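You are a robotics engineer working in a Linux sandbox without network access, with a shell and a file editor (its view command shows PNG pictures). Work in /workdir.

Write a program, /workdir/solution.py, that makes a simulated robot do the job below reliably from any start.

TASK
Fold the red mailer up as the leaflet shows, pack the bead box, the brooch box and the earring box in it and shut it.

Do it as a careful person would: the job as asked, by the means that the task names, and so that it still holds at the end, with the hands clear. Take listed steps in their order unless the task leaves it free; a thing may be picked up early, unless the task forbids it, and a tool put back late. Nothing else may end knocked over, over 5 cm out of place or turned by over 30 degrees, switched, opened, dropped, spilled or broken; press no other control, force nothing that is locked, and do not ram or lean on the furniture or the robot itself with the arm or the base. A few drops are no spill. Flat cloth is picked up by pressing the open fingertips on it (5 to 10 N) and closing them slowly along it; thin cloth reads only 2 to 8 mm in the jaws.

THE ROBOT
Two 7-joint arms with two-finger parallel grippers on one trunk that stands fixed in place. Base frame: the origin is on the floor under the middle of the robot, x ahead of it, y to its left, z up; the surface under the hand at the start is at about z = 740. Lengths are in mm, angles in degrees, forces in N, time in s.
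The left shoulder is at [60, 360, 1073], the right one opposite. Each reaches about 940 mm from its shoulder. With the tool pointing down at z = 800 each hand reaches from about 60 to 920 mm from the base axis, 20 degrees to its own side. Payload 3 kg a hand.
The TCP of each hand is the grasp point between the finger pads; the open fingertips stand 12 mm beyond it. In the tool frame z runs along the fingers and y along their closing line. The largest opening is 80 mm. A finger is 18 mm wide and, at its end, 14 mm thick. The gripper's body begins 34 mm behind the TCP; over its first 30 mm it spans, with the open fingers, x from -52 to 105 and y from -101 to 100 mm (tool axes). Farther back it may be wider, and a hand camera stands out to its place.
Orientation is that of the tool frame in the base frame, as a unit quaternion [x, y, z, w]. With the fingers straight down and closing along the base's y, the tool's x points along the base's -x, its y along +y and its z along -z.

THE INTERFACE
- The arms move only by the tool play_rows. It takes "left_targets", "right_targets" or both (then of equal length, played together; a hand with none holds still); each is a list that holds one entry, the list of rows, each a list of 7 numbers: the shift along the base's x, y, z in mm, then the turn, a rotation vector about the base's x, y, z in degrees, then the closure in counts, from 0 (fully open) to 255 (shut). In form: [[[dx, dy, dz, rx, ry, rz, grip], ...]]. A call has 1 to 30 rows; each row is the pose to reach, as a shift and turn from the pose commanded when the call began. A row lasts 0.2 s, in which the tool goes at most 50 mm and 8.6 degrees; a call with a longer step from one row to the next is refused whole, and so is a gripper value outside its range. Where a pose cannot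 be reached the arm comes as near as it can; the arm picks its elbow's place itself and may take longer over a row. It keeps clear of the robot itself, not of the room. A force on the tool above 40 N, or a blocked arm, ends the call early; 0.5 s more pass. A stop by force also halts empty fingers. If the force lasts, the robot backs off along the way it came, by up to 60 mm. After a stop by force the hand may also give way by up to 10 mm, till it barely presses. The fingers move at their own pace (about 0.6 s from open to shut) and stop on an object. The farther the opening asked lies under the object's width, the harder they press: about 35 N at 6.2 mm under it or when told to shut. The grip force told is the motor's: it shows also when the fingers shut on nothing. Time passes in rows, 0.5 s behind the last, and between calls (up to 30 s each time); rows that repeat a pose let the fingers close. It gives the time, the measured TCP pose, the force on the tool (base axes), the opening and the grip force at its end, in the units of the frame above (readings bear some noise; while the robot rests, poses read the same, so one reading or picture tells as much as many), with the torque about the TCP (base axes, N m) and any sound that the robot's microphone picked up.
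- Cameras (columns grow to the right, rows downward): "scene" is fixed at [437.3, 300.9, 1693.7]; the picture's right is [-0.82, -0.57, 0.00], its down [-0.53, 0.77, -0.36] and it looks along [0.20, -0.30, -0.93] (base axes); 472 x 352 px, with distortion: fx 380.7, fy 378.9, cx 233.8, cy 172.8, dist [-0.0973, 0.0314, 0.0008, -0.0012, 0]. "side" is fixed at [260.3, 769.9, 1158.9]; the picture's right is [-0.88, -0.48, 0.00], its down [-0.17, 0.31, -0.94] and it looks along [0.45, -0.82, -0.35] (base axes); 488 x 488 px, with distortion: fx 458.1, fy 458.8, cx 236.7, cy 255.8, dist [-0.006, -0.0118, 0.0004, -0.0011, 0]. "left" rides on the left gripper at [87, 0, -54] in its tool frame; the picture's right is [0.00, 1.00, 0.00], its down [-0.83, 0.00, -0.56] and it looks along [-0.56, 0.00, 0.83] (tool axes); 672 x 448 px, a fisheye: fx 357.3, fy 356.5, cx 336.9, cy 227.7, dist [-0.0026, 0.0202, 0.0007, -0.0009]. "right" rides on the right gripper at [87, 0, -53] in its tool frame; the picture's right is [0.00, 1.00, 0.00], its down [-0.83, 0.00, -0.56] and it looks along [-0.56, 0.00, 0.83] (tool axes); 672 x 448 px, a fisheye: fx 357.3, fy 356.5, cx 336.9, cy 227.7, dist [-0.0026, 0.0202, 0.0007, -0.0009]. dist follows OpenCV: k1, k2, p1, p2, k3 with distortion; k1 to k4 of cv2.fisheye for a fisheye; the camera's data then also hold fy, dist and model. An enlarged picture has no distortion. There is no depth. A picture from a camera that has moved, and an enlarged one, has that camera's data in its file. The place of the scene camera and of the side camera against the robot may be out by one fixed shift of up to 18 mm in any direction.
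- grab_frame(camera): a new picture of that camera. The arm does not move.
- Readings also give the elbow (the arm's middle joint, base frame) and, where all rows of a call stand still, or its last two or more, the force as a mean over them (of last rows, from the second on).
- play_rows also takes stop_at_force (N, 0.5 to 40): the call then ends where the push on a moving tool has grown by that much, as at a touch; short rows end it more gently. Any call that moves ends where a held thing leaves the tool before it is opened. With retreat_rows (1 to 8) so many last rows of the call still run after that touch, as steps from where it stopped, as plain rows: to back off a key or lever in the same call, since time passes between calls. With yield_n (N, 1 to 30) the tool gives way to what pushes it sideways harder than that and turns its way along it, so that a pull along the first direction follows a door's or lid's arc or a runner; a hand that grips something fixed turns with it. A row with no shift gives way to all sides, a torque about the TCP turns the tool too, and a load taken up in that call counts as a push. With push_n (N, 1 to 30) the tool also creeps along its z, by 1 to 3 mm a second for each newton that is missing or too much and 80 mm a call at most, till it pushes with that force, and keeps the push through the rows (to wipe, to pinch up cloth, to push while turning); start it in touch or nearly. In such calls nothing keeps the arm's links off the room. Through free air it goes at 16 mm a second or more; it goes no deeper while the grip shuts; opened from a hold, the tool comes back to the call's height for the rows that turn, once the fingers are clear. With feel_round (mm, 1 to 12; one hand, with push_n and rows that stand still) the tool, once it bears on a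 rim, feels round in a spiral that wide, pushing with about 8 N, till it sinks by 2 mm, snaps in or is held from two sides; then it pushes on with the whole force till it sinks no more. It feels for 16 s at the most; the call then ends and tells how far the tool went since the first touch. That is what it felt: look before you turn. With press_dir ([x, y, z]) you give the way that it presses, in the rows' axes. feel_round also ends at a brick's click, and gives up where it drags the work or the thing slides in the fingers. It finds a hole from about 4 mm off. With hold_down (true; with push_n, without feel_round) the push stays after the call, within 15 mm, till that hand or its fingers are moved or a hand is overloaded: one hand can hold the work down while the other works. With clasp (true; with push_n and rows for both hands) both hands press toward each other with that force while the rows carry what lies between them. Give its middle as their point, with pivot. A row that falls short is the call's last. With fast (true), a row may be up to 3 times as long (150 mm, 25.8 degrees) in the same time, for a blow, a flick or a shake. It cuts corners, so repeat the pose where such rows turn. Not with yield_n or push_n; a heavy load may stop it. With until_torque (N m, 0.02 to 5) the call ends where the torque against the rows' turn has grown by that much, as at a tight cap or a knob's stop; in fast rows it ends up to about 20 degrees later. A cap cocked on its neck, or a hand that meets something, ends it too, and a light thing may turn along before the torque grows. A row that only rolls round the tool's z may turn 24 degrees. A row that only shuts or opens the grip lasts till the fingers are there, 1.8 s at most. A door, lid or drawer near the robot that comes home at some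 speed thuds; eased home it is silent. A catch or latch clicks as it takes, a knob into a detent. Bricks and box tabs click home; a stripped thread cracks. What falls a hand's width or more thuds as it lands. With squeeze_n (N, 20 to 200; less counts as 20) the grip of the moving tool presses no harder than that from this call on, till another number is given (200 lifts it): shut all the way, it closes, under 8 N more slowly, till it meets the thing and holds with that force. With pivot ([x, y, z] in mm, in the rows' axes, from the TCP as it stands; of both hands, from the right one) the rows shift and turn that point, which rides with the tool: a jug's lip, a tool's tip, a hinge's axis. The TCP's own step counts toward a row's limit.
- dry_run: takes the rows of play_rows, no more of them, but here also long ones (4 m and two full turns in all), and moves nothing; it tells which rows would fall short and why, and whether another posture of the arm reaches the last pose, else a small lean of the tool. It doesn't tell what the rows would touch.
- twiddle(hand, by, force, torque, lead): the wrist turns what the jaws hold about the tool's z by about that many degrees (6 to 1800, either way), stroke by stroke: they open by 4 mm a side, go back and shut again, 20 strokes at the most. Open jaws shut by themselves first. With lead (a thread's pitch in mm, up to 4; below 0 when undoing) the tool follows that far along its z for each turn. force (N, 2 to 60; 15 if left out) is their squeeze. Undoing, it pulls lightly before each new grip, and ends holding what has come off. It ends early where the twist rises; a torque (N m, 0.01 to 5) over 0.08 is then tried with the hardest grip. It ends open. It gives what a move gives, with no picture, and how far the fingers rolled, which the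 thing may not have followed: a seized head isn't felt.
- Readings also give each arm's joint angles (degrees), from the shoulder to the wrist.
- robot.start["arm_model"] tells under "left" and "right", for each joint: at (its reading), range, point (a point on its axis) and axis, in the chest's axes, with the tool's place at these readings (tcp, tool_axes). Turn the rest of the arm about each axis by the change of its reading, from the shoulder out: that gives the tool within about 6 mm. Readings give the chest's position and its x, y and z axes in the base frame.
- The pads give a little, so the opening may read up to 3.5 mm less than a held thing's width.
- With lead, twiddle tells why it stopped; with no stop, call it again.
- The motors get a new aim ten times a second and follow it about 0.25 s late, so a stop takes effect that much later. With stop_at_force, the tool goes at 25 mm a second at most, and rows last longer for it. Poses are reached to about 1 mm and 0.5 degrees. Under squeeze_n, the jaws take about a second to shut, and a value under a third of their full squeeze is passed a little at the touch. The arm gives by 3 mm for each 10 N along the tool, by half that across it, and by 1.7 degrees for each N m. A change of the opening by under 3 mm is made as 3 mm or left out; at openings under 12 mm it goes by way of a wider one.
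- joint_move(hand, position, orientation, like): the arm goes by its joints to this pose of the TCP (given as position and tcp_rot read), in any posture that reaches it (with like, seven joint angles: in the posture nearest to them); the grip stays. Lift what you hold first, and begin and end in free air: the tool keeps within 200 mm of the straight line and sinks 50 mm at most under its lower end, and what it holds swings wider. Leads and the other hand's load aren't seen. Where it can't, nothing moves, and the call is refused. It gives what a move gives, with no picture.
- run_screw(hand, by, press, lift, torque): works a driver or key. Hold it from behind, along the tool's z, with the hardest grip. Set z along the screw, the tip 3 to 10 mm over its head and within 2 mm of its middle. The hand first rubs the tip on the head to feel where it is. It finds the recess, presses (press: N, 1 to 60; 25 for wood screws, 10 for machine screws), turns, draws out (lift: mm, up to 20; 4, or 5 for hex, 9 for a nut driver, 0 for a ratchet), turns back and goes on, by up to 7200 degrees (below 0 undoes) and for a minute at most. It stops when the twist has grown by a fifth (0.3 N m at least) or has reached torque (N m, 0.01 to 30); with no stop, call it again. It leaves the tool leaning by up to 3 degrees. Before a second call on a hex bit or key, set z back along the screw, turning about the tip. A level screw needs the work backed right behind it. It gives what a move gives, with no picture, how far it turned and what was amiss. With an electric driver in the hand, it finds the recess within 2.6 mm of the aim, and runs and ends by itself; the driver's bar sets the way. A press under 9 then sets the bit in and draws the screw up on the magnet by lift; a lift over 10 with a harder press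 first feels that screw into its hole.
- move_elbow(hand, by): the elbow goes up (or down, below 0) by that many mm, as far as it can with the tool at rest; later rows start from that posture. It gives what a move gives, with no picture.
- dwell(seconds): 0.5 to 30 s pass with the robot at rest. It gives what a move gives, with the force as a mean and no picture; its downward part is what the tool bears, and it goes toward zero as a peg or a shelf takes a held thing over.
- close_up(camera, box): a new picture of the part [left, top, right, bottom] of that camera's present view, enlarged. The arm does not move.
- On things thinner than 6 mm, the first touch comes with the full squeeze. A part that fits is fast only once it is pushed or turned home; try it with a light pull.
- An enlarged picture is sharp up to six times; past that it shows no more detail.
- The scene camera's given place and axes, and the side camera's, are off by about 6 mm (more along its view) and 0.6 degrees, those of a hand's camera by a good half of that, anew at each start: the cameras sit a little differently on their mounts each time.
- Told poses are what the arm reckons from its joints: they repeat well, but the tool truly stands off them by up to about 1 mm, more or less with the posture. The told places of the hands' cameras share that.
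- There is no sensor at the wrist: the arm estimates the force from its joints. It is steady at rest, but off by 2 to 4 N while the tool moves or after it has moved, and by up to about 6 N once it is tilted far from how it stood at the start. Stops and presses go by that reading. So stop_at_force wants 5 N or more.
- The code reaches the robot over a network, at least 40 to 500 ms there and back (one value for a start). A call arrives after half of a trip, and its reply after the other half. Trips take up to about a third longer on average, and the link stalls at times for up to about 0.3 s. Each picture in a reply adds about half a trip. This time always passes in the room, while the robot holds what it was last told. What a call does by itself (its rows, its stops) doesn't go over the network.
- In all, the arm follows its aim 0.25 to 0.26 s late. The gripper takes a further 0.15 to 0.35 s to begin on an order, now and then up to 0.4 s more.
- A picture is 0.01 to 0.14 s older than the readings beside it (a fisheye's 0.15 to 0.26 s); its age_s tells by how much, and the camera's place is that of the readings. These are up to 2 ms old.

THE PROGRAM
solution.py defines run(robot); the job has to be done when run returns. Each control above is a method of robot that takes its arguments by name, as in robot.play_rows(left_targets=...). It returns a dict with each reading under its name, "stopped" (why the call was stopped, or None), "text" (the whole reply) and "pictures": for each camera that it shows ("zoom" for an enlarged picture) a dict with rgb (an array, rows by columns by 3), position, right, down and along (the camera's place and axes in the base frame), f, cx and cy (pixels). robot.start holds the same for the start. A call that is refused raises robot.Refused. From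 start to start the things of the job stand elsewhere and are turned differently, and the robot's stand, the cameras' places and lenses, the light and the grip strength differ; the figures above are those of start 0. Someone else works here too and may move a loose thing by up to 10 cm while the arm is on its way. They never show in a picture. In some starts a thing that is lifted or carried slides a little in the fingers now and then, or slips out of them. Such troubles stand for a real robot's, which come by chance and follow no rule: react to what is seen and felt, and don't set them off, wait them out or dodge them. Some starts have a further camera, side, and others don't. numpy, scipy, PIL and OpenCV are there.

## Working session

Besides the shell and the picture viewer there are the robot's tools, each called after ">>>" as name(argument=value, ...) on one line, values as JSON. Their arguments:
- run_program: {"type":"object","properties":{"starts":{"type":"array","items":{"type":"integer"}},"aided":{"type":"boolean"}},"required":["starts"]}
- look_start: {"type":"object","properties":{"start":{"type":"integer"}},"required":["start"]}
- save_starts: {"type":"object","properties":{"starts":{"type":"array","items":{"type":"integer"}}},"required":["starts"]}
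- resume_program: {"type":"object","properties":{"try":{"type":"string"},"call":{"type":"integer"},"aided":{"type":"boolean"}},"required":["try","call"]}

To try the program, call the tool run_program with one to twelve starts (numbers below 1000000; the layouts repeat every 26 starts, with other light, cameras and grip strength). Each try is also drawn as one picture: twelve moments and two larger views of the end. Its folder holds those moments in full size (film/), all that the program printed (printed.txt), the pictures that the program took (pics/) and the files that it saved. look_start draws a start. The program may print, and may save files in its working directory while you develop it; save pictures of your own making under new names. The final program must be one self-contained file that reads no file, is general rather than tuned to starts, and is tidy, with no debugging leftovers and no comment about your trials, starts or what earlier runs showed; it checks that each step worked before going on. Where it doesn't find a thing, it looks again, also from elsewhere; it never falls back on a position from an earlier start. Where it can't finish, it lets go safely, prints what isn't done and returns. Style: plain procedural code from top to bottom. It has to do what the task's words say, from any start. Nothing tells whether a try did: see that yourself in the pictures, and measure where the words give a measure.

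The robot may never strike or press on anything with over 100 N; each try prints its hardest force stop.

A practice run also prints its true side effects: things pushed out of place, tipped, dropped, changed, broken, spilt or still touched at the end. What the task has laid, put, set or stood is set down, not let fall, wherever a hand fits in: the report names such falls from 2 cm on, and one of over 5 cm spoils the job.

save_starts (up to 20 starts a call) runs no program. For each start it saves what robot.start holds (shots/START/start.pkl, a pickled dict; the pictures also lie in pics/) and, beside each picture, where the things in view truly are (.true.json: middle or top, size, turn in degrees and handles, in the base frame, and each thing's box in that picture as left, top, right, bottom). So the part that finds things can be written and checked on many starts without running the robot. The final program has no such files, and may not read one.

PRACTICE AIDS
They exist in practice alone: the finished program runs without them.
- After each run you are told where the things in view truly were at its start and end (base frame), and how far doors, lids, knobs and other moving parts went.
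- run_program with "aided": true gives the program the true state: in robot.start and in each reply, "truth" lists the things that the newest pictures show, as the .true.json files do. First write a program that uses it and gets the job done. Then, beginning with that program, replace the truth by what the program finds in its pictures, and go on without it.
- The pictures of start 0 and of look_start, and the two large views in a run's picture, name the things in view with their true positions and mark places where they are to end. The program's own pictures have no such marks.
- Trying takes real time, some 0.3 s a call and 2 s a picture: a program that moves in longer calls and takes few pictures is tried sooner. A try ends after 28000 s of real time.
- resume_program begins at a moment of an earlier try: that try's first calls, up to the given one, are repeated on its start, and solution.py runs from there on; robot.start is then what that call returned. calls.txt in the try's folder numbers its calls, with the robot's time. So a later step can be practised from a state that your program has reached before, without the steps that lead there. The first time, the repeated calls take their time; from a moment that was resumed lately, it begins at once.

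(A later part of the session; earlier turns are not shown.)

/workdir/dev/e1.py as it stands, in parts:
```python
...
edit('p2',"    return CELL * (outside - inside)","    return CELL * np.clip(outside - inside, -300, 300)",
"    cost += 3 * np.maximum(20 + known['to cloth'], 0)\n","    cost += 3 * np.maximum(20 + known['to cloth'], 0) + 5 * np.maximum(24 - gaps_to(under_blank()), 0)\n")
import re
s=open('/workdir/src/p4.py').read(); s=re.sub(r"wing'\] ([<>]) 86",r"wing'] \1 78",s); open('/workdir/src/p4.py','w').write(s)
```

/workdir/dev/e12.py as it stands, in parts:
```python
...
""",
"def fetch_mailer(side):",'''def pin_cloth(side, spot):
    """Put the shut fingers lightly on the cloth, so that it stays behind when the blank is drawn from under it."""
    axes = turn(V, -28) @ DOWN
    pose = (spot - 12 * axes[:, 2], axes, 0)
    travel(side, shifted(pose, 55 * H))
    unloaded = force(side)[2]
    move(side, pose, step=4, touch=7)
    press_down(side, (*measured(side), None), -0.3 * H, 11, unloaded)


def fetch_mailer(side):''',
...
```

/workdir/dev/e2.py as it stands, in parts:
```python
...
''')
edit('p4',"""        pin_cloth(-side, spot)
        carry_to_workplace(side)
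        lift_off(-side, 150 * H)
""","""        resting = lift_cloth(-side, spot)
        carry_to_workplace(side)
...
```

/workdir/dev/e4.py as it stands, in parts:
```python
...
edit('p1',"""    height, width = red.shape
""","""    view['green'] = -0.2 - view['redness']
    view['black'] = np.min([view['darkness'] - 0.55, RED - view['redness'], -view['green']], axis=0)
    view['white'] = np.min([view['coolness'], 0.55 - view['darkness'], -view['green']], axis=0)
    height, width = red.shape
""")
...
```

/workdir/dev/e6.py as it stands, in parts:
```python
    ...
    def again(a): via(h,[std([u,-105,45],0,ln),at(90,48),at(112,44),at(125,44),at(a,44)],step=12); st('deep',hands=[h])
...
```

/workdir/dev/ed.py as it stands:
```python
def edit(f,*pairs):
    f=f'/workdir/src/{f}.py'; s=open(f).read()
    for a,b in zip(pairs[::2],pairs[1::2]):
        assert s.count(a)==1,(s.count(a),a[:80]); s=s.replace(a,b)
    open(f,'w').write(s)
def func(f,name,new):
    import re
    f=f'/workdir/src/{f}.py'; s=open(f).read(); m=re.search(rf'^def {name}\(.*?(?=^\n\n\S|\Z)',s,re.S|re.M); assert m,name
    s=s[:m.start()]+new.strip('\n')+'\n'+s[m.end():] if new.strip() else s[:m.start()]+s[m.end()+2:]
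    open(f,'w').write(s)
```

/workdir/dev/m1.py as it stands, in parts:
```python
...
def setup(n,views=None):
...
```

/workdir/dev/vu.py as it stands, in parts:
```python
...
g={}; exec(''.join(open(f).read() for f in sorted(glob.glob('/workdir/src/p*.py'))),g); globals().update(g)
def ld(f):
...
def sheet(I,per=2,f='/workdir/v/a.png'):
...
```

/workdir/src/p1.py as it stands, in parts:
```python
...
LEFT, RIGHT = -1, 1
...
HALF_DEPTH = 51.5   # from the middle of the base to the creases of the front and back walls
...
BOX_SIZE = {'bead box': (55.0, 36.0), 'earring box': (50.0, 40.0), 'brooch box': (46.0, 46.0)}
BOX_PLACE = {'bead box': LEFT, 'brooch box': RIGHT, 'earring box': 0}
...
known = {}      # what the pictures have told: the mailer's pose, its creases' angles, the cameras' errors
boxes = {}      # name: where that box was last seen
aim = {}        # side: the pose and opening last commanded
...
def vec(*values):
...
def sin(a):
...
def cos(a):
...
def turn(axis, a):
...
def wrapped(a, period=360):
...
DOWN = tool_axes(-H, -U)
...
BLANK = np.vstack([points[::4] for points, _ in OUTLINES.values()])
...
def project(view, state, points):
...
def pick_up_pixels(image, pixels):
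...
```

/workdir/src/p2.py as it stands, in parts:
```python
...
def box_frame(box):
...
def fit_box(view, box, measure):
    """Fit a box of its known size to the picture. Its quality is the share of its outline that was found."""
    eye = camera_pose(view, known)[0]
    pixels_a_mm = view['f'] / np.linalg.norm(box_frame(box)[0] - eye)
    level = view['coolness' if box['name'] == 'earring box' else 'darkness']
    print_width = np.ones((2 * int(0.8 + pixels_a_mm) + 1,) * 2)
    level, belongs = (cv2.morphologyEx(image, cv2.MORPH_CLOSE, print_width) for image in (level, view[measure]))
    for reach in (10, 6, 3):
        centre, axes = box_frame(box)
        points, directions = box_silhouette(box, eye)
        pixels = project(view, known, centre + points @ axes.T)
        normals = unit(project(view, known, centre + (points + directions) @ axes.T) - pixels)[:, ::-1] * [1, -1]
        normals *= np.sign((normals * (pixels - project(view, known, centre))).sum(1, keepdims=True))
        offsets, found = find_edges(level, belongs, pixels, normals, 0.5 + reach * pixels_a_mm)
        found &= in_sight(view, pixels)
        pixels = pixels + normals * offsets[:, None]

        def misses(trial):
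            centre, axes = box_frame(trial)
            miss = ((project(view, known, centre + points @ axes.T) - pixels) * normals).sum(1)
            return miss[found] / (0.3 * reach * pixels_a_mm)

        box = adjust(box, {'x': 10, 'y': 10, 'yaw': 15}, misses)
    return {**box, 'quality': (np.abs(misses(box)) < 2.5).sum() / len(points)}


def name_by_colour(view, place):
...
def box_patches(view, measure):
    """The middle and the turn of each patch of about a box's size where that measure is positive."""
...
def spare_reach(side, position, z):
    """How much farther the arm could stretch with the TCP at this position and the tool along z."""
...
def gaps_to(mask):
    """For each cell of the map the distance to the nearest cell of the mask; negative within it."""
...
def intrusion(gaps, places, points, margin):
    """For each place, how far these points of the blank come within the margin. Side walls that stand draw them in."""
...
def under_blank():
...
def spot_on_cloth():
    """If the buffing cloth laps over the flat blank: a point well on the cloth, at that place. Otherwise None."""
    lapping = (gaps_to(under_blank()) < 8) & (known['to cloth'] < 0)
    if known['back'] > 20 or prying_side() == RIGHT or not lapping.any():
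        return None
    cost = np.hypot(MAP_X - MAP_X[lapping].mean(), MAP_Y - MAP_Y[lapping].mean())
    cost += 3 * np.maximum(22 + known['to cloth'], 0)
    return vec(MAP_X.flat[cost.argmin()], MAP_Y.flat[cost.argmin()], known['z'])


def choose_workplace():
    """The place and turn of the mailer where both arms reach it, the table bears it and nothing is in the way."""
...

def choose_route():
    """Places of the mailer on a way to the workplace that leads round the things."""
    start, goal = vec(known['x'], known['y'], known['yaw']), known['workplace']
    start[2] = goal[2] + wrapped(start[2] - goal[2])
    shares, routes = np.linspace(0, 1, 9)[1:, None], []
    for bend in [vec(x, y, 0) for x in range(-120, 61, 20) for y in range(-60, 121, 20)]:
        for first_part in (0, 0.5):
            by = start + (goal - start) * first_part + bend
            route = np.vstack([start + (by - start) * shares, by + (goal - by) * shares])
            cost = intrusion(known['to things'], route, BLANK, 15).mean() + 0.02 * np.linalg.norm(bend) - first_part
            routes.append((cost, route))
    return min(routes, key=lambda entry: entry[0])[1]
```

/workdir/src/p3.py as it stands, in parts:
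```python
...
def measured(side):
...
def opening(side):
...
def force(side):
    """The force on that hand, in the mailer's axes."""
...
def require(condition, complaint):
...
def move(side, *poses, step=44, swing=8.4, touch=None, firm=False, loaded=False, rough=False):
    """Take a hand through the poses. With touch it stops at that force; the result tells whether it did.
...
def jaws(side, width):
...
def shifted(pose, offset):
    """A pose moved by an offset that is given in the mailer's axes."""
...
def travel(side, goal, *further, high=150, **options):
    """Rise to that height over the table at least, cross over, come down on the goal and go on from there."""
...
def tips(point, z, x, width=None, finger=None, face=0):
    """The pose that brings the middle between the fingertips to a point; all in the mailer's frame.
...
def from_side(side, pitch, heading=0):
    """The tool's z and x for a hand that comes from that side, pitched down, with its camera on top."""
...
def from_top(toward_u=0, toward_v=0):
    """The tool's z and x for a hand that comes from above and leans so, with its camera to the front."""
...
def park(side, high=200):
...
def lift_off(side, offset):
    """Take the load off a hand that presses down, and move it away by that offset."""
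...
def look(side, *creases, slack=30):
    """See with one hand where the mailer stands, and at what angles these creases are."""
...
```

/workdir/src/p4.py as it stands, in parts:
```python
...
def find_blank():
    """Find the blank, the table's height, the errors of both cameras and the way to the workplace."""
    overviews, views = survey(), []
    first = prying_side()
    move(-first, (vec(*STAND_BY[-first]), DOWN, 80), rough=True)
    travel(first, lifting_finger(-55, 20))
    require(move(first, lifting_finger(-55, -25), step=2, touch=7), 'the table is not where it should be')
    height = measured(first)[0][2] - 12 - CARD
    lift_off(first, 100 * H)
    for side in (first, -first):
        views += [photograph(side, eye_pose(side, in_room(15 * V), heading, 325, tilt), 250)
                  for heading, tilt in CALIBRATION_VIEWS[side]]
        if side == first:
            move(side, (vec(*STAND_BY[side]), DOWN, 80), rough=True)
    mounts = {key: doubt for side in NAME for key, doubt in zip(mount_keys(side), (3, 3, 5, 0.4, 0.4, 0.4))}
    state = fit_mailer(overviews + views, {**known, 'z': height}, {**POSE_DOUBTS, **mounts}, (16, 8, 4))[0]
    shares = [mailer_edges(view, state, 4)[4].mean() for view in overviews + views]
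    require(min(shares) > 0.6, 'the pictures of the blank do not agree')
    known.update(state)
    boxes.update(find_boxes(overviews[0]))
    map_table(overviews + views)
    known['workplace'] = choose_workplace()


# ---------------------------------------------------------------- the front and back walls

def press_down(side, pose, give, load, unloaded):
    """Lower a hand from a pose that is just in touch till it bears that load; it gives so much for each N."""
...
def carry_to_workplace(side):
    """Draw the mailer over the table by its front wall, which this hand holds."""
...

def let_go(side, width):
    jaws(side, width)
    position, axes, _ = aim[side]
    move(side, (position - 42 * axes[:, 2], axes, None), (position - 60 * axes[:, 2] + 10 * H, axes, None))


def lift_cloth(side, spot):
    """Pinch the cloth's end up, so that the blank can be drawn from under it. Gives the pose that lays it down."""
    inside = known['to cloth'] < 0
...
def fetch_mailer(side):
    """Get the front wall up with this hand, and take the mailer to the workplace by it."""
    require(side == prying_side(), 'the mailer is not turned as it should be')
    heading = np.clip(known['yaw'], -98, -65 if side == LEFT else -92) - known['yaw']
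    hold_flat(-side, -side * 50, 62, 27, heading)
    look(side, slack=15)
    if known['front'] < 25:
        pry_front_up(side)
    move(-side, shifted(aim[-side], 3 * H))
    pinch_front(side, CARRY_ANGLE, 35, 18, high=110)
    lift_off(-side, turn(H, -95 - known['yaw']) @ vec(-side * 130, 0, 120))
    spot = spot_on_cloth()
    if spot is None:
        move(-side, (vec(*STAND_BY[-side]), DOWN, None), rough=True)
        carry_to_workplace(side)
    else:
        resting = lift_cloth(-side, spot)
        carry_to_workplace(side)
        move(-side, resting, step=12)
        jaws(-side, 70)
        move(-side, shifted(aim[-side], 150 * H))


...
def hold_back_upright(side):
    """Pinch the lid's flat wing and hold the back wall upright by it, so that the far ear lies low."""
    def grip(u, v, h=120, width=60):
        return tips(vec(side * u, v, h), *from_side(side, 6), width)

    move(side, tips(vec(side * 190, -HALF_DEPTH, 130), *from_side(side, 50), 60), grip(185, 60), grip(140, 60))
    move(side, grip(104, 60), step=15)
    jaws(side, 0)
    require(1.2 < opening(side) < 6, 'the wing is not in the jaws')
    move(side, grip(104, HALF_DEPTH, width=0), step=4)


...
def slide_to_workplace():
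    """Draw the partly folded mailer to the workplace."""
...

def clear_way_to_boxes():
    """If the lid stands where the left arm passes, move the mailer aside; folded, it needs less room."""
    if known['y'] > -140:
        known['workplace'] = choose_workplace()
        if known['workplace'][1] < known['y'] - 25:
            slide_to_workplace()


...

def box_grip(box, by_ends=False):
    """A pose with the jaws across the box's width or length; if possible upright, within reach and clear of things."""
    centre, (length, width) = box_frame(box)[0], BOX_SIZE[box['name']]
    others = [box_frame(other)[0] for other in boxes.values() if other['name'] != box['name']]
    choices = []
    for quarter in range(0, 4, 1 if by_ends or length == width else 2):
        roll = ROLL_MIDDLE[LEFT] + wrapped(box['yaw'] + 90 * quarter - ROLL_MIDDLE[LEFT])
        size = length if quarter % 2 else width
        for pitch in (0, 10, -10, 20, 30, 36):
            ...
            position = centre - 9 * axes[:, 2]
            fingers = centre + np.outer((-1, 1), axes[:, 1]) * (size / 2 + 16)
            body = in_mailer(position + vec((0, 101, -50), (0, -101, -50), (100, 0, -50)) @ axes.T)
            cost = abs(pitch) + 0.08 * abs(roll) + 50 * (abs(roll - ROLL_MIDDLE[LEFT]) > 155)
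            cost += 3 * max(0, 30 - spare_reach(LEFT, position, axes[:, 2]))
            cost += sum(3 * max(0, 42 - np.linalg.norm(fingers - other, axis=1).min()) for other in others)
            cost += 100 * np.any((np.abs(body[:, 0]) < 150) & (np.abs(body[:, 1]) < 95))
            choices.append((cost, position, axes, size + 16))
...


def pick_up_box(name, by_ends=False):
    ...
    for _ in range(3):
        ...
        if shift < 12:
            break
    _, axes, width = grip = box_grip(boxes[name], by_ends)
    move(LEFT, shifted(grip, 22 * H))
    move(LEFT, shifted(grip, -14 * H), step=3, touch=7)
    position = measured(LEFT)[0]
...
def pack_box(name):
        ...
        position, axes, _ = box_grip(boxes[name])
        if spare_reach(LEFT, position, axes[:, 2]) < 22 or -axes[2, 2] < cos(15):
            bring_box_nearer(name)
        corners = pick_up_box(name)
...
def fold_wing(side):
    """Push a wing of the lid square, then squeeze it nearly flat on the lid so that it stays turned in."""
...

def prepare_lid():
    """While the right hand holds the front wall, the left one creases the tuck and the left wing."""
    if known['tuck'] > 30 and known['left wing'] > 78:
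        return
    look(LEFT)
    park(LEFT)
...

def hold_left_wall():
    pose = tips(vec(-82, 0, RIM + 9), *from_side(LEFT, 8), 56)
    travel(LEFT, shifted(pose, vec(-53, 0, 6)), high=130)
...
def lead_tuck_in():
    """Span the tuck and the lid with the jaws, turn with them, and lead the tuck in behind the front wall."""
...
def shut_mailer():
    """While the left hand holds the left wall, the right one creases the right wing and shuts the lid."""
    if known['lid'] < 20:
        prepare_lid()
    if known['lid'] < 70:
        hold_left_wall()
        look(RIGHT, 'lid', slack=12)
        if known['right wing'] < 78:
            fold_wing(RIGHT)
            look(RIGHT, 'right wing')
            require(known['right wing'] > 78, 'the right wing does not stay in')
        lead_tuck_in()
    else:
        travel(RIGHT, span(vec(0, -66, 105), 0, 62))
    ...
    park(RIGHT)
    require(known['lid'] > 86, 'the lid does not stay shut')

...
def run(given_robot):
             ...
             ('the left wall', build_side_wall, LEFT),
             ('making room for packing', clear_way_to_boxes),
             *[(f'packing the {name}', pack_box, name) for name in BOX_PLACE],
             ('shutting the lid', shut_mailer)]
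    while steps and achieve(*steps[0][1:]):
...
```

View /workdir/v/a.png

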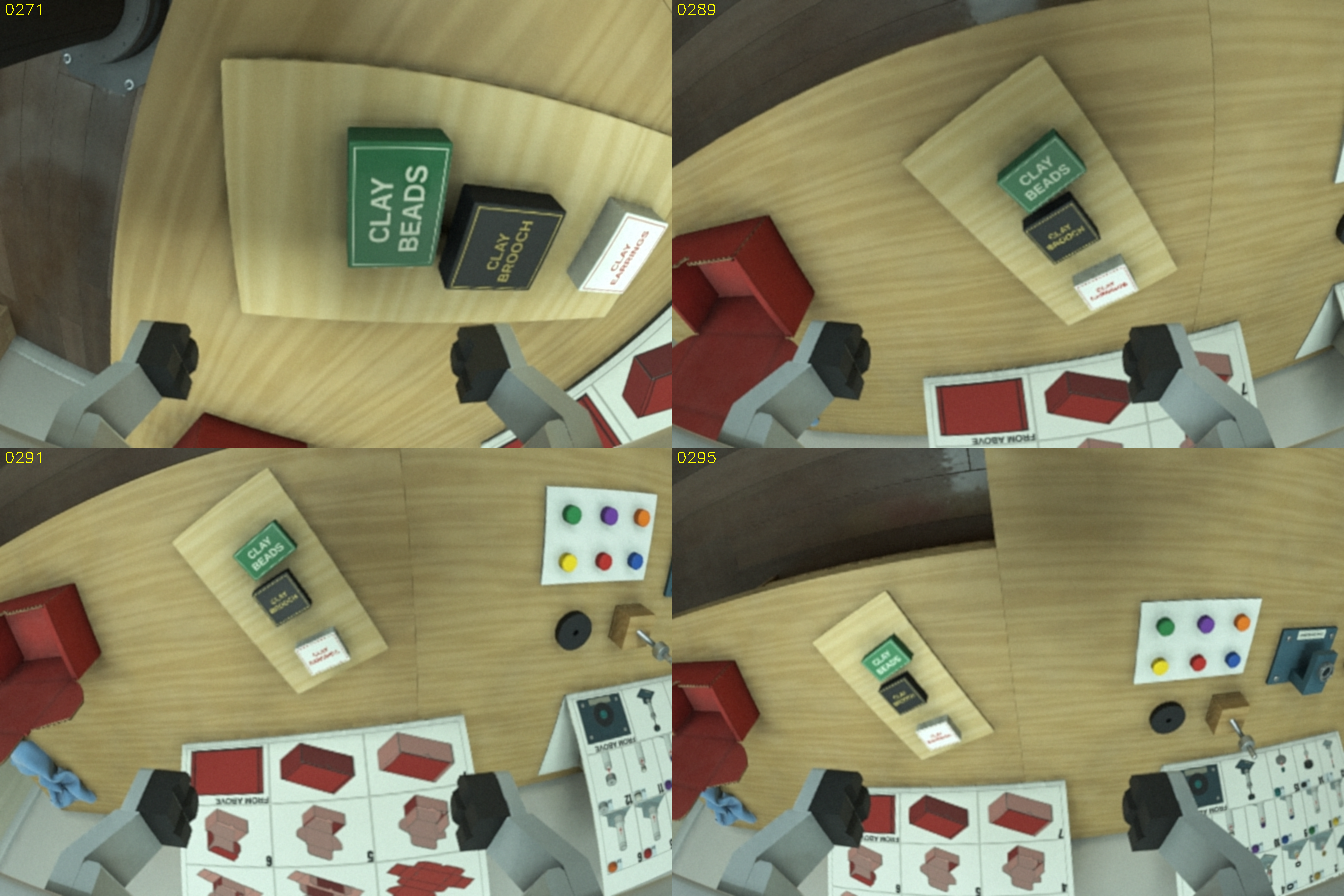

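```bash
cd /workdir/dev; cat > q9.py <<'E'
from vu import *
I=[]
for f in sys.argv[1:]:
    v=ld(f); T=v['T']
    for n in BOX_SIZE:
        p=project(v,known,vec(*T[n]['centre'])+np.array([[(u,w,8) for u in range(-12,13,3) for w in range(-12,13,3)]]))
        print(n,'rgb',np.median(pick_up_pixels(v['colour'],p)[0],0).round(),'redness',np.percentile(pick_up_pixels(v['redness'],p),(10,50,90)).round(2),'dark',np.percentile(pick_up_pixels(v['darkness'],p),(10,50,90)).round(2))
    for m in ('green','black','white'):
        for place,yaw in box_patches(v,m):
            n=name_by_colour(v,place); print(f[-14:-10],m,n,np.round(place-T[n]['centre']),[round(fit_box(v,dict(zip('xyz',place),name=n,yaw=yaw+e),m)['quality'],2) for e in (0,90)],flush=True)
    im=np.uint8(np.dstack([v['white']>0,v['green']>0,v['black']>0])*255); I.append(im)
sheet(I,2)
E
OMP_NUM_THREADS=1 timeout 60 python q9.py ../runs/036_start126/v02{71,89,91,95}_boxes.pkl
```

```text
bead box rgb [ 69. 110.  81.] redness [-0.27 -0.22 -0.09] dark [0.1  0.56 0.64]
earring box rgb [241. 251. 246.] redness [-0.03 -0.01  0.04] dark [-0.59 -0.54 -0.36]
brooch box rgb [57. 65. 60.] redness [-0.06 -0.05 -0.  ] dark [0.23 0.63 0.65]
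0271 green bead box [ 1.  0. -1.] [np.float64(0.73), np.float64(0.36)]
0271 black brooch box [-3.  0. -1.] [np.float64(0.8), np.float64(0.88)]
0271 black brooch box [-194.   -4.   -1.] [np.float64(0.17), np.float64(0.22)]
0271 white earring box [ 1. -1. -1.] [np.float64(1.0), np.float64(0.45)]
0271 white bead box [12. -5. -1.] [np.float64(0.33), np.float64(0.27)]
bead box rgb [ 93. 130. 102.] redness [-0.22 -0.16 -0.1 ] dark [0.11 0.4  0.56]
earring box rgb [226. 235. 227.] redness [-0.04 -0.02  0.05] dark [-0.5  -0.47 -0.31]
brooch box rgb [72. 78. 61.] redness [-0.07 -0.04 -0.01] dark [0.17 0.53 0.65]
0289 green bead box [ -3. -13.  -1.] [np.float64(0.23), np.float64(0.3)]
0289 black brooch box [-4.  2. -1.] [np.float64(0.78), np.float64(0.7)]
0289 black brooch box [-264. -218.   -1.] [np.float64(0.25), np.float64(0.25)]
0289 white earring box [148. 331.  -1.] [np.float64(0.08), np.float64(0.1)]
0289 white earring box [-1.  0. -1.] [np.float64(1.0), np.float64(0.44)]
0289 white bead box [ 2. -0. -1.] [np.float64(0.38), np.float64(0.19)]
bead box rgb [105. 154. 120.] redness [-0.28 -0.18 -0.12] dark [0.07 0.31 0.56]
earring box rgb [217. 231. 219.] redness [-0.05 -0.03  0.04] dark [-0.47 -0.42 -0.26]
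brooch box rgb [81. 89. 73.] redness [-0.06 -0.04 -0.02] dark [0.21 0.47 0.57]
0291 green bead box [  6. -11.  -1.] [np.float64(0.12), np.float64(0.36)]
0291 black brooch box [ 83. 349.  -1.] [np.float64(0.59), np.float64(0.61)]
0291 black brooch box [-5.  3. -1.] [np.float64(0.5), np.float64(0.5)]
0291 white earring box [-1.  0. -1.] [np.float64(1.0), np.float64(0.44)]
0291 white bead box [ 9.  3. -1.] [np.float64(0.12), np.float64(0.2)]
bead box rgb [125. 184. 145.] redness [-0.28 -0.19 -0.14] dark [-0.04  0.18  0.43]
earring box rgb [238. 238. 232.] redness [-0.03 -0.01  0.04] dark [-0.59 -0.57 -0.43]
brooch box rgb [84. 90. 69.] redness [-0.07 -0.04 -0.02] dark [0.22 0.45 0.62]
0295 green bead box [ 0.  1. -1.] [np.float64(0.44), np.float64(0.31)]
0295 black brooch box [ 80. 352.  -1.] [np.float64(0.59), np.float64(0.62)]
0295 black brooch box [-3.  3. -1.] [np.float64(0.64), np.float64(0.66)]
0295 black brooch box [-349. -184.   -1.] [np.float64(0.28), np.float64(0.28)]
0295 white earring box [-0. -1. -1.] [np.float64(0.89), np.float64(0.5)]
0295 white bead box [18. -2. -1.] [np.float64(0.09), np.float64(0.14)]
```

View /workdir/v/a.png

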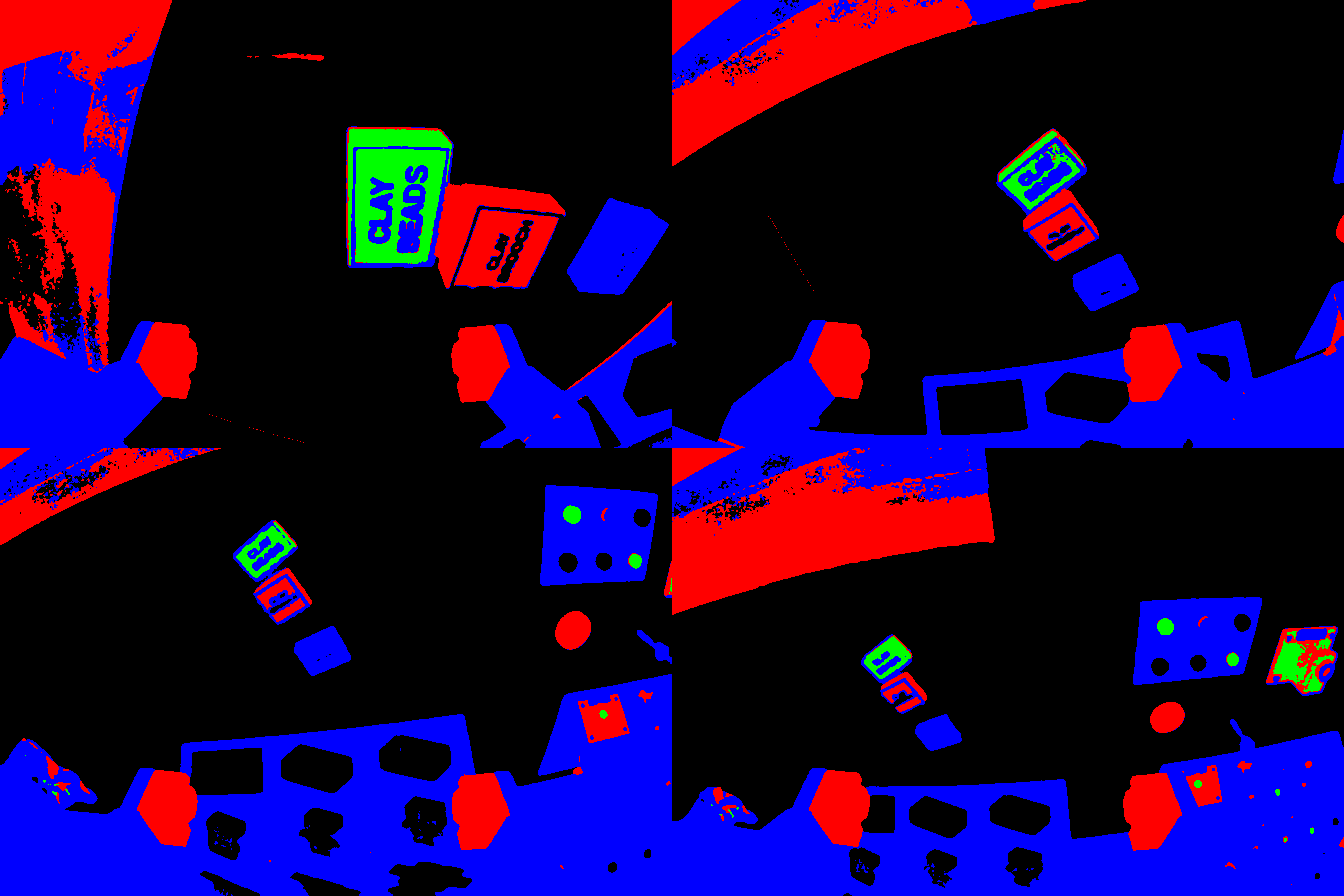

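```bash
cd /workdir/dev; cat > e21.py <<'E'
from ed import *
edit('p1',"view['green'] = -0.2 - view['redness']","view['green'] = np.float32(np.median(np.append(view['redness'][wood], 0.05))) - 0.14 - view['redness']",
"""    view['white'] = np.min([view['coolness'], 0.55 - view['darkness'], -view['green']], axis=0)
""","""    view['white'] = np.minimum(view['coolness'], 0.4 - view['darkness'])
""")
edit('p2',"""    level = view['coolness' if box['name'] == 'earring box' else 'darkness']
""","""    level = view['green' if measure == 'green' else 'coolness' if box['name'] == 'earring box' else 'darkness']
""")
E
python e21.py; (OMP_NUM_THREADS=1 timeout 40 python q9.py ../runs/036_start126/v02{71,89,91,95}_boxes.pkl | grep -v rgb | sed 's/np.float64//g') ; grep -n "^def lift_cloth" -B3 -A3 w2.py; sed -n '/^10 /,$p' ../runs/036_start104/log.txt | cut -c1-180 | head -40
```

```text
0271 green bead box [ 4. -0. -1.] [(1.0), (0.42)]
0271 black brooch box [-3.  0. -1.] [(0.92), (0.92)]
0271 black brooch box [-194.   -4.   -1.] [(0.17), (0.22)]
0271 white earring box [ 1. -1. -1.] [(1.0), (0.45)]
0271 white bead box [ 8. -4. -1.] [(0.14), (0.02)]
0289 green bead box [ 2.  1. -1.] [(0.98), (0.44)]
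0289 black brooch box [-4.  2. -1.] [(0.73), (0.69)]
0289 black brooch box [-264. -218.   -1.] [(0.25), (0.25)]
0289 white brooch box [212. 365.  -1.] [(0.09), (0.09)]
0289 white earring box [-1.  0. -1.] [(1.0), (0.44)]
0289 white bead box [ 9. -2. -1.] [(0.22), (0.2)]
0291 green bead box [ 0.  1. -1.] [(0.97), (0.22)]
0291 black brooch box [ 83. 349.  -1.] [(0.59), (0.61)]
0291 black brooch box [-5.  3. -1.] [(0.5), (0.5)]
0291 white earring box [-1.  0. -1.] [(1.0), (0.44)]
0291 white bead box [ 2. -6. -1.] [(0.44), (0.36)]
0295 green bead box [ 1.  1. -1.] [(0.73), (0.39)]
0295 black brooch box [ 80. 352.  -1.] [(0.59), (0.62)]
0295 black brooch box [-3.  3. -1.] [(0.62), (0.66)]
0295 black brooch box [-349. -184.   -1.] [(0.28), (0.28)]
0295 white earring box [-0. -1. -1.] [(0.89), (0.5)]
0295 white bead box [ 4. -3. -1.] [(0.45), (0.36)]
0295 white brooch box [-248.  122.   -1.] [(0.16), (0.16)]
31-    try: return _seat(side)
32-    finally: move=m; st('seat')
33-_lift=lift_cloth
34:def lift_cloth(side,spot):
35-    r=_lift(side,spot); log('  cloth lifted',reading(side)); robot.grab_frame(camera='scene'); return r
10 shut_mailer () c336 t750
  look l  c339 t754 M1.3,-0.7,-0.1 Lfe=89 Lt=90 Rfe=89 Rbe=89 Ro=90 Rt=90 Ri=89
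       saw 0.91 err 0.2,0.8,0.2 Lt=85/90 Rt=85/90 Ri=95/89
  look l  c346 t769 M-0.6,-0.1,0.0 F=90 B=89 Lfe=89 Li=89 Rfe=89 Rbe=89 Ro=90 Rt=90 Ri=89
       saw 0.84 err 0.7,0.6,0.5 Li=95/89 Rt=85/90 Ri=95/89
  crease_tuck c354 t796 M-0.7,-0.6,-0.5 F=90 B=90 tuck=44 Rfe=89 Rbe=89 Ro=90 Rt=90 Ri=89
  fold_wing c362 t826 M-0.6,-0.9,-0.4 F=90 Lbe=89 Lo=90 Lt=90 Li=90 Lw=98 Rfe=89 Rbe=89 Ro=90 Rt=90 Ri=90
  look l tuck,Lw c367 t834 M-0.7,-0.9,-0.3 F=90 B=90 Lfe=89 Li=90 Rfe=89 Rbe=89 Ro=90 Rt=90 Ri=90
       saw 0.84 err 0.9,0.5,0.2 Li=95/90 Rt=85/90 Ri=95/90
  press left load 28 unl 1 n3 [-80.7, 0.3, 73.8] F[-4, -3, 26] w56.7 g0
  look r lid c379 t861 M-0.6,-0.5,-0.1 F=90 B=90 tuck=44 Lfe=90 Lbe=90 Lo=90 Lt=94 Li=85 Lw=98 Rt=90
       saw 0.84 err -1.3,0.8,-0.1 Lt=85/94 Li=95/85 Rt=85/90
  fold_wing c386 t895 M-2.0,3.5,3.6 F=90 B=90 Lfe=90 Lbe=90 Lo=90 Lt=95 Li=85 Lw=125 Rt=89 Rw=47
  look r Rw c391 t904 M-2.1,3.8,3.7 F=90 B=90 tuck=43 Lfe=90 Lbe=90 Lo=90 Lt=95 Li=85 Lw=121 Rt=89
       saw 0.82 err -1.2,0.7,-0.0 Lt=85/95 Li=95/85 Lw=98/121 Rt=85/89
  TROUBLE the right wing does not stay in
  trouble c391 t904 M1.2,-0.7,0.0 F=90 B=90 tuck=43 Lfe=90 Lbe=90 Lo=90 Lt=95 Li=85 Lw=121 Rt=89
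  recover
  look lr F,B,lid,tuck c404 t933 M4.0,0.2,-1.0 Rfe=89 Ro=90 Rt=89 Ri=90 Rw=47
       saw 0.92 err 0.4,1.1,-0.5 Rt=85/89 Ri=95/90
  press left load 28 unl 2 n3 [-81.4, 0.4, 74.0] F[0, -2, 26] w55.9 g0
  look r lid c412 t951 M-0.3,-0.5,0.0 F=90 B=90 tuck=43 Lfe=90 Lbe=90 Lo=90 Lt=94 Li=85 Lw=98 Rt=89
       saw 0.81 err -1.1,0.6,-0.1 B=86/90 lid=6/-0 Lt=85/94 Li=95/85 Rt=85/89
  fold_wing c419 t985 M-2.8,6.5,5.3 F=90 B=90 Lfe=90 Lbe=90 Lo=90 Lt=95 Li=85 Lw=129 Rt=89 Rw=50
  look r Rw c424 t993 M-2.5,6.5,5.3 F=90 B=90 tuck=43 Lfe=90 Lbe=90 Lo=90 Lt=95 Li=85 Lw=125 Rt=89
       saw 0.84 err -0.8,1.2,-0.1 B=85/90 lid=7/0 Lt=85/95 Li=95/85 Lw=99/125 Rt=85/89
  TROUBLE the right wing does not stay in
  trouble c424 t993 M0.8,-1.2,0.1 F=90 B=90 tuck=43 Lfe=90 Lbe=90 Lo=90 Lt=95 Li=85 Lw=125 Rt=89
  recover
GUARD
  end c428 t1000 M3.1,-0.9,-0.7 F=90 B=90 tuck=43 Lfe=89 Lbe=89 Lo=90 Lt=95 Li=85 Lw=107 Rt=89
cpu 57 wall 2356
```

```bash
cd /workdir/dev; cp ../src/p4.py p4_036.bak; cp ../src/p2.py p2_036.bak; cat > e22.py <<'E'
from ed import *
func('p4','let_go','''
def let_go(side, width):
    """Open the jaws, draw them off the card and take the hand aside, under the other arm."""
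    jaws(side, width)
    position, axes, _ = aim[side]
    clear = (position - 34 * axes[:, 2], axes, None)
    move(side, clear, shifted(clear, side * 70 * U + 25 * H))
''')
edit('p4','''    move(side, tips(vec(side * 190, -HALF_DEPTH, 130), *from_side(side, 50), 60), grip(185, 60), grip(140, 60))
''','''    move(side, shifted(aim[side], side * 70 * U + 25 * H),
         tips(vec(side * 230, -HALF_DEPTH, 130), *from_side(side, 50), 60), grip(185, 60), grip(140, 60))
''')
func('p4','lift_cloth','''
def pin_cloth(side, spot):
    """Put the shut fingers lightly on the cloth, so that it stays behind when the blank is drawn from under it."""
    axes = turn(V, -28) @ DOWN
    pose = (spot - 12 * axes[:, 2], axes, 0)
    travel(side, shifted(pose, 55 * H))
    unloaded = force(side)[2]
    move(side, pose, step=4, touch=7)
    press_down(side, (*measured(side), None), -0.3 * H, 11, unloaded)
''')
edit('p4','''        resting = lift_cloth(-side, spot)
        carry_to_workplace(side)
        move(-side, resting, step=12)
        jaws(-side, 70)
        move(-side, shifted(aim[-side], 150 * H))
''','''        pin_cloth(-side, spot)
        carry_to_workplace(side)
        lift_off(-side, 150 * H)
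''',"""    known['workplace'] = choose_workplace()


# ---------------------------------------------------------------- the front""","""    known['workplace'] = known['roomy place'] = choose_workplace()


# ---------------------------------------------------------------- the front""")
edit('p2',"    cost += 3 * np.maximum(22 + known['to cloth'], 0)\n","    cost += 3 * np.maximum(20 + known['to cloth'], 0) + 5 * np.maximum(24 - gaps_to(under_blank()), 0)\n")
func('p2','choose_route','''
def choose_route():
    """Places of the mailer on a way to the workplace that leads round the things and well clear of the cloth."""
    start, goal = vec(known['x'], known['y'], known['yaw']), known['workplace']
    start[2] = goal[2] + wrapped(start[2] - goal[2])
    shares, caught = np.linspace(0, 1, 9)[1:, None], spot_on_cloth() is not None
    routes = []
    for bend in [vec(x, y, 0) for x in range(-120, 61, 20) for y in range(-60, 121, 20)]:
        for first_part in (0, 0.5):
            by = start + (goal - start) * first_part + bend
            route = np.vstack([start + (by - start) * shares, by + (goal - by) * shares])
            cost = intrusion(known['to things'], route, BLANK, 15).mean() + 0.02 * np.linalg.norm(bend) - first_part
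            routes.append((cost + caught * 0.15 * intrusion(known['to cloth'], by[None], BLANK, 70)[0], route))
    return min(routes, key=lambda entry: entry[0])[1]
''')
func('p4','clear_way_to_boxes','''
def place_for_packing():
    """Folded, the mailer needs less room: move it to where the left arm gets past the lid and reaches inside."""
    known['workplace'] = choose_workplace()
    if np.linalg.norm(known['workplace'][:2] - (known['x'], known['y'])) > 32:
        slide_to_workplace()


def place_for_shutting():
    """Go back if the mailer was moved to the right for packing: the right hand needs room beside it again."""
    if known['roomy place'][1] > known['y'] + 35:
        known['workplace'] = known['roomy place']
        slide_to_workplace()
''')
edit('p4',"""             ('making room for packing', clear_way_to_boxes),
             *[(f'packing the {name}', pack_box, name) for name in BOX_PLACE],
""","""             ('placing the mailer for packing', place_for_packing),
             *[(f'packing the {name}', pack_box, name) for name in BOX_PLACE],
             ('placing the mailer for shutting', place_for_shutting),
""",
'''def box_grip(box, by_ends=False):
''','''def crowding(box, axes, size):
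    """How much too near the other boxes lie to the fingers that are to take this box across that size."""
    fingers = box_frame(box)[0] + np.outer((-1, 1), axes[:, 1]) * (size / 2 + 16)
    return sum(max(0, 42 - np.linalg.norm(fingers - box_frame(other)[0], axis=1).min())
               for other in boxes.values() if other['name'] != box['name'])


def box_grip(box, by_ends=False):
''',"""    others = [box_frame(other)[0] for other in boxes.values() if other['name'] != box['name']]
""","","""            fingers = centre + np.outer((-1, 1), axes[:, 1]) * (size / 2 + 16)
""","","""            cost += 3 * max(0, 30 - spare_reach(LEFT, position, axes[:, 2]))
            cost += sum(3 * max(0, 42 - np.linalg.norm(fingers - other, axis=1).min()) for other in others)
""","""            cost += 3 * max(0, 30 - spare_reach(LEFT, position, axes[:, 2])) + 3 * crowding(box, axes, size)
""","""        if spare_reach(LEFT, position, axes[:, 2]) < 22 or -axes[2, 2] < cos(15):
""","""        far = spare_reach(LEFT, position, axes[:, 2]) < 22 or -axes[2, 2] < cos(15)
        if far or crowding(boxes[name], axes, BOX_SIZE[name][1]) > 6:
""","""    _, axes, width = grip = box_grip(boxes[name], by_ends)
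""","""    _, axes, width = grip = box_grip(boxes[name], by_ends)
    require(by_ends or crowding(boxes[name], axes, width - 16) < 10, f'another box lies too near the {name}')
""",
'''def hold_left_wall():
''','''def prepare_right_wing():
    """While the left hand pinches the left wall, in front of the left wing, the right one creases the right wing."""
    def grip(back):
        return tips(vec(-85.3, -17 - back * sin(42), 52 + back * cos(42)), *from_top(0, -42), 36)

    travel(LEFT, grip(55))
    move(LEFT, grip(0), step=12)
    jaws(LEFT, 0)
    require(4 < opening(LEFT) < 14, 'the left wall is not in the jaws')
    move(LEFT, shifted(aim[LEFT], -2 * H))
    look(RIGHT, 'lid', slack=12)
    fold_wing(RIGHT)
    look(RIGHT, 'right wing')
    require(known['right wing'] > 78, 'the right wing does not stay in')
    let_go(LEFT, 36)
    park(LEFT)


def hold_left_wall():
''',"""    \"\"\"While the left hand holds the left wall, the right one creases the right wing and shuts the lid.\"\"\"
    if known['lid'] < 20:
        prepare_lid()
    if known['lid'] < 70:
        hold_left_wall()
        look(RIGHT, 'lid', slack=12)
        if known['right wing'] < 78:
            fold_wing(RIGHT)
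            look(RIGHT, 'right wing')
            require(known['right wing'] > 78, 'the right wing does not stay in')
        lead_tuck_in()
""","""    \"\"\"Crease the tuck and the wings; then the left hand holds the mailer down and the right one shuts the lid.\"\"\"
    if known['lid'] < 20 and (known['tuck'] < 30 or known['left wing'] < 78):
        prepare_tuck_and_left_wing()
    if known['lid'] < 20 and known['right wing'] < 78:
        prepare_right_wing()
    if known['lid'] < 70:
        hold_left_wall()
        look(RIGHT, 'lid', slack=12)
        lead_tuck_in()
""","def prepare_lid():","def prepare_tuck_and_left_wing():","""    if known['tuck'] > 30 and known['left wing'] > 78:
        return
""","","require(known['lid'] > 86,","require(known['lid'] > 78,")
E
python e22.py; sed -i '/^_lift=lift_cloth/,$d' w2.py
cat > q10.py <<'E'
from m1 import *
import vu
vu.g['BOX_MEASURES']=('foreign',)
for n in map(int,sys.argv[1:]):
    views,th=setup(n); a=known['workplace']; spot=spot_on_cloth(); known.update(zip(('x','y','yaw'),a)); known['left wall']=90; b=choose_workplace()
    d=np.linalg.norm((a-b)[:2]); print(n,len(views),a,b,'SLIDE' if d>32 else '','BACK' if d>32 and a[1]>b[1]+35 else '','pin' if spot is not None else '',flush=True)
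E
export OMP_NUM_THREADS=1; (timeout 70 python q10.py $(seq 0 12) > o1.txt 2>&1 &  timeout 70 python q10.py $(seq 13 25) > o2.txt 2>&1; wait); cat o1.txt o2.txt
```

```text
0 7 [ 565. -185.  -95.] [ 565. -185.  -95.]   
1 7 [ 560. -165.  -95.] [ 565. -185.  -95.]   pin
2 7 [ 555. -250.  -95.] [ 565. -185.  -95.] SLIDE  pin
3 7 [ 565. -185.  -95.] [ 565. -185.  -95.]   
4 2 [ 620. -190.  -92.] [ 610. -185.  -95.]   
5 7 [ 565. -185.  -95.] [ 565. -185.  -95.]   pin
6 2 [ 565. -185.  -95.] [ 565. -185.  -95.]   
7 7 [ 565. -190.  -95.] [ 565. -185.  -95.]   
8 7 [ 565. -185.  -95.] [ 565. -185.  -95.]   
9 7 [ 565. -185.  -92.] [ 565. -185.  -95.]   
10 7 [ 560. -160.  -92.] [ 565. -185.  -95.]   
11 2 [ 565. -185.  -95.] [ 565. -185.  -95.]   
12 7 [ 535. -260.  -92.] [ 565. -185.  -95.] SLIDE  
13 7 [ 610. -190.  -95.] [ 620. -175.  -95.]   
14 7 [ 565. -185.  -95.] [ 565. -185.  -95.]   
15 7 [ 555. -230.  -92.] [ 565. -185.  -95.] SLIDE  
16 2 [ 575. -185.  -95.] [ 565. -185.  -95.]   
17 7 [ 565. -185.  -95.] [ 565. -185.  -95.]   pin
18 7 [555. -90. -98.] [ 565. -185.  -95.] SLIDE BACK 
19 2 [ 595. -210.  -95.] [ 580. -185.  -95.]   
20 2 [ 575. -200.  -95.] [ 565. -185.  -95.]   
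21 7 [ 560. -245.  -95.] [ 565. -185.  -95.] SLIDE  
22 7 [ 575. -235.  -95.] [ 565. -185.  -95.] SLIDE  
23 7 [ 570. -200.  -95.] [ 565. -185.  -95.]   
24 7 [ 620. -175.  -95.] [ 620. -160.  -98.]   
25 7 [ 565. -230.  -95.] [ 565. -185.  -95.] SLIDE  pin
```

```bash
cd /workdir/dev; cat loc.py | head -70; cat l3.py | head -40; cat l11.py | head -30
```

```text
"""the final-style program on the local stand-in, with truth in place of pictures"""
import sim,sys,pickle,re,numpy as np,time
g={}; exec(''.join(open(f'/workdir/src/{f}.py').read() for f in('p1','p2','p3','p4')),g); globals().update(g)
def tname(n): return 'red mailer '+{'front':'front wall','back':'back wall','tuck':'tuck flap'}.get(n,re.sub(r'(left|right) wall$',r'\1 outer wall',n).replace(' wing',' lid wing'))
exec('AB={'+open('/workdir/dev/w0.py').read().split('AB={')[1].split('DEV={')[0])
R={}; REC=[]; STAGE=['']
def truth(): return {t['name']:t for t in R['r'].reply()['truth']}
def state(tag):
    T=truth(); m=T['red mailer']; print(f"{tag} t{latest['clock']:.0f} M{np.round(in_mailer(m['centre'])).astype(int).tolist()} y{m['yaw']:.0f} "+' '.join(f"{AB[n]}={T[tname(n)]['now']:.0f}" for n in CREASES if abs(T[tname(n)]['now'])>3.5),flush=True)
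def sync():
    T=truth(); m=T['red mailer']; known.update(x=m['centre'][0],y=m['centre'][1],yaw=m['yaw'],**{n:T[tname(n)]['now'] for n in CREASES})
def photograph(side,pose,high=150): travel(side,pose,pose,pose,high=high,rough=True); aim[side]=(*measured(side),80)
def look(side,*names,**k): g['view_mailer'](side); state('  look '+','.join(names)); sync()
def find_boxes(v):
    r=R['r']; o={}
    for i,n in enumerate(R['boxes']):
        b=r.d.body(f'box{i}'); p=b.xpos*1000; M=b.xmat.reshape(3,3)
        if np.abs(in_mailer(p)[:2]).max()>95: o[n]=dict(name=n,x=p[0],y=p[1],z=p[2]+5,yaw=np.degrees(np.arctan2(M[1,0],M[0,0])))
    return o
def area_inside():
    photograph(LEFT, tips(vec(-20, -15, 165), *from_top(-10), 80), high=170); park(LEFT); print('  ',[np.round(in_mailer(R['r'].d.body(f'box{i}').xpos*1000),1).tolist() for i in range(len(R['boxes']))]); return 2000*(3-len(find_boxes(0)))
g.update(photograph=photograph,look=look,look_afresh=sync,find_boxes=find_boxes,area_inside=area_inside)
class Rob(sim.Robot):
    def reply(s,*a):
        r=sim.Robot.reply(s,*a); r.setdefault('left_grasp_force',30); return r
    def play_rows(s,stop_at_force=None,**k):
        if stop_at_force:
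            key=next(iter(k)); h=key[:-8]; rows=np.array(k[key][0]); f0=s.force(h); prev=np.zeros(7)
            for i,row in enumerate(rows):
                d=row-prev; d[6]=row[6]; prev=row; r=sim.Robot.play_rows(s,**{key:[[d]]})
                if np.linalg.norm(s.force(h)-f0)>stop_at_force:
                    s.cmd[h]=(s.d.body(h).xpos*1000,s.cmd[h][1]); s.aim(h,*s.cmd[h]); s.run(0.2); return s.reply(f'stopped in row {i+1} touch')
            return r
        r=sim.Robot.play_rows(s,**k)
        if r['text']!='clock': print('   !',sys._getframe(2).f_code.co_name,sys._getframe(3).f_code.co_name,r['text'].replace('\n',' ')[:200])
        return r
at0=g['as_targets']
def as_targets(side,rows):
    f=sys._getframe(2); names=[]
    while f: names.append(f.f_code.co_name); f=f.f_back
    for p,a,w in rows: REC.append((STAGE[0],[n for n in names if n not in('travel','photograph','jaws')][0],side,in_mailer(p),mailer_frame()[1].T@a,in_mailer(aim[-side][0]),mailer_frame()[1].T@aim[-side][1]))
    return at0(side,rows)
g['as_targets']=as_targets
def setup(c,yaw,work,bx=(),ik=True):
    R['boxes']=[b[0] for b in bx]; R['r']=r=Rob(c,yaw,ik=ik,boxes=[(b[1],b[2],BOX_SIZE[b[0]]) for b in bx]); begin(r); sync(); known.update(dict.fromkeys(('to things','to edge','to cloth'),np.full(MAP_X.shape,200,np.float32)),workplace=vec(*work)); boxes.update(find_boxes(0))
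    move(RIGHT,(vec(400,-560,1050),DOWN,80)); move(LEFT,(vec(470,330,1070),DOWN,80)); return r
def do(code):
    STAGE[0]=code; print(code,flush=True)
    try: exec(code,g)
    except g['Trouble'] as t: print('TROUBLE',t)
STEPS=['start_folding()','stand_ends_up(RIGHT)','stand_ends_up(LEFT)','build_side_wall(RIGHT)','build_side_wall(LEFT)',"pack_box('bead box')","pack_box('brooch box')","pack_box('earring box')",'prepare_lid()','shut_mailer()']
def keep(f): pickle.dump((R['r'].state(),dict(known),dict(aim),dict(boxes)),open(f,'wb'))
def back(f):
    x,k,a,b=pickle.load(open(f,'rb')); R['r'].restore(x); known.update(k); aim.update(a); boxes.clear(); boxes.update(b); latest.update(R['r'].start)
BX=[('bead box',(564,173),173),('brooch box',(580,250),168),('earring box',(596,326),164)]
if __name__=='__main__':
    r=setup((593,-130),-87,(570,-180,-95),BX); a,b=map(int,sys.argv[1:3])
    if a: back(f'st{a}.pkl')
    for i in range(a,b): do(STEPS[i]); keep(f'st{i+1}.pkl')
    if a==0 and b==10: pickle.dump(REC,open('rec2.pkl','wb'))
import l1
from l1 import *
b0=l1.back
def back2(f):
    b0(f); i=r.names.index('back wall'); r.rest[i]=91; r.rest[r.names.index('front wall')]=90
l1.back=back2
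import sys
for a in eval(sys.argv[1]): trial(*a,v=len(sys.argv)>2)
import sim,time,pickle,re,sys
import numpy as np
g=sim.load('lib0.py','lib1.py','u1.py'); globals().update(g)
bx=[((564,173),173,(55,36)),((580,250),168,(46,46)),((596,326),164,(50,40))]
r=sim.Robot((590,-171),-92,ik=True,boxes=bx); x,cmd,grip=pickle.load(open('B.pkl','rb')); x=list(x)
x[0]=np.r_[x[0],r.d.qpos[len(x[0]):]]; x[1]=np.r_[x[1],r.m.qpos_spring[len(x[1]):]]; x[2]=np.r_[x[2],r.m.jnt_stiffness[len(x[2]):]]
r.restore(x); init(r); S['cmd'],S['grip']=cmd,grip; mailer_truth(); look()
for k in list(SH):
    if 'ear' in k or 'outer' in k or 'top' in k or 'inner' in k: del SH[k]
for i,u,lean in((0,-46,15),(2,44,-15),(1,-2,0)):
    pack(bx[i][0],bx[i][1],756,bx[i][2][1],u,lean); look()
    print([np.round(Minv(r.d.body(f'box{j}').xpos*1000),1).tolist() for j in range(3)])
r.sheet(per=6)
```

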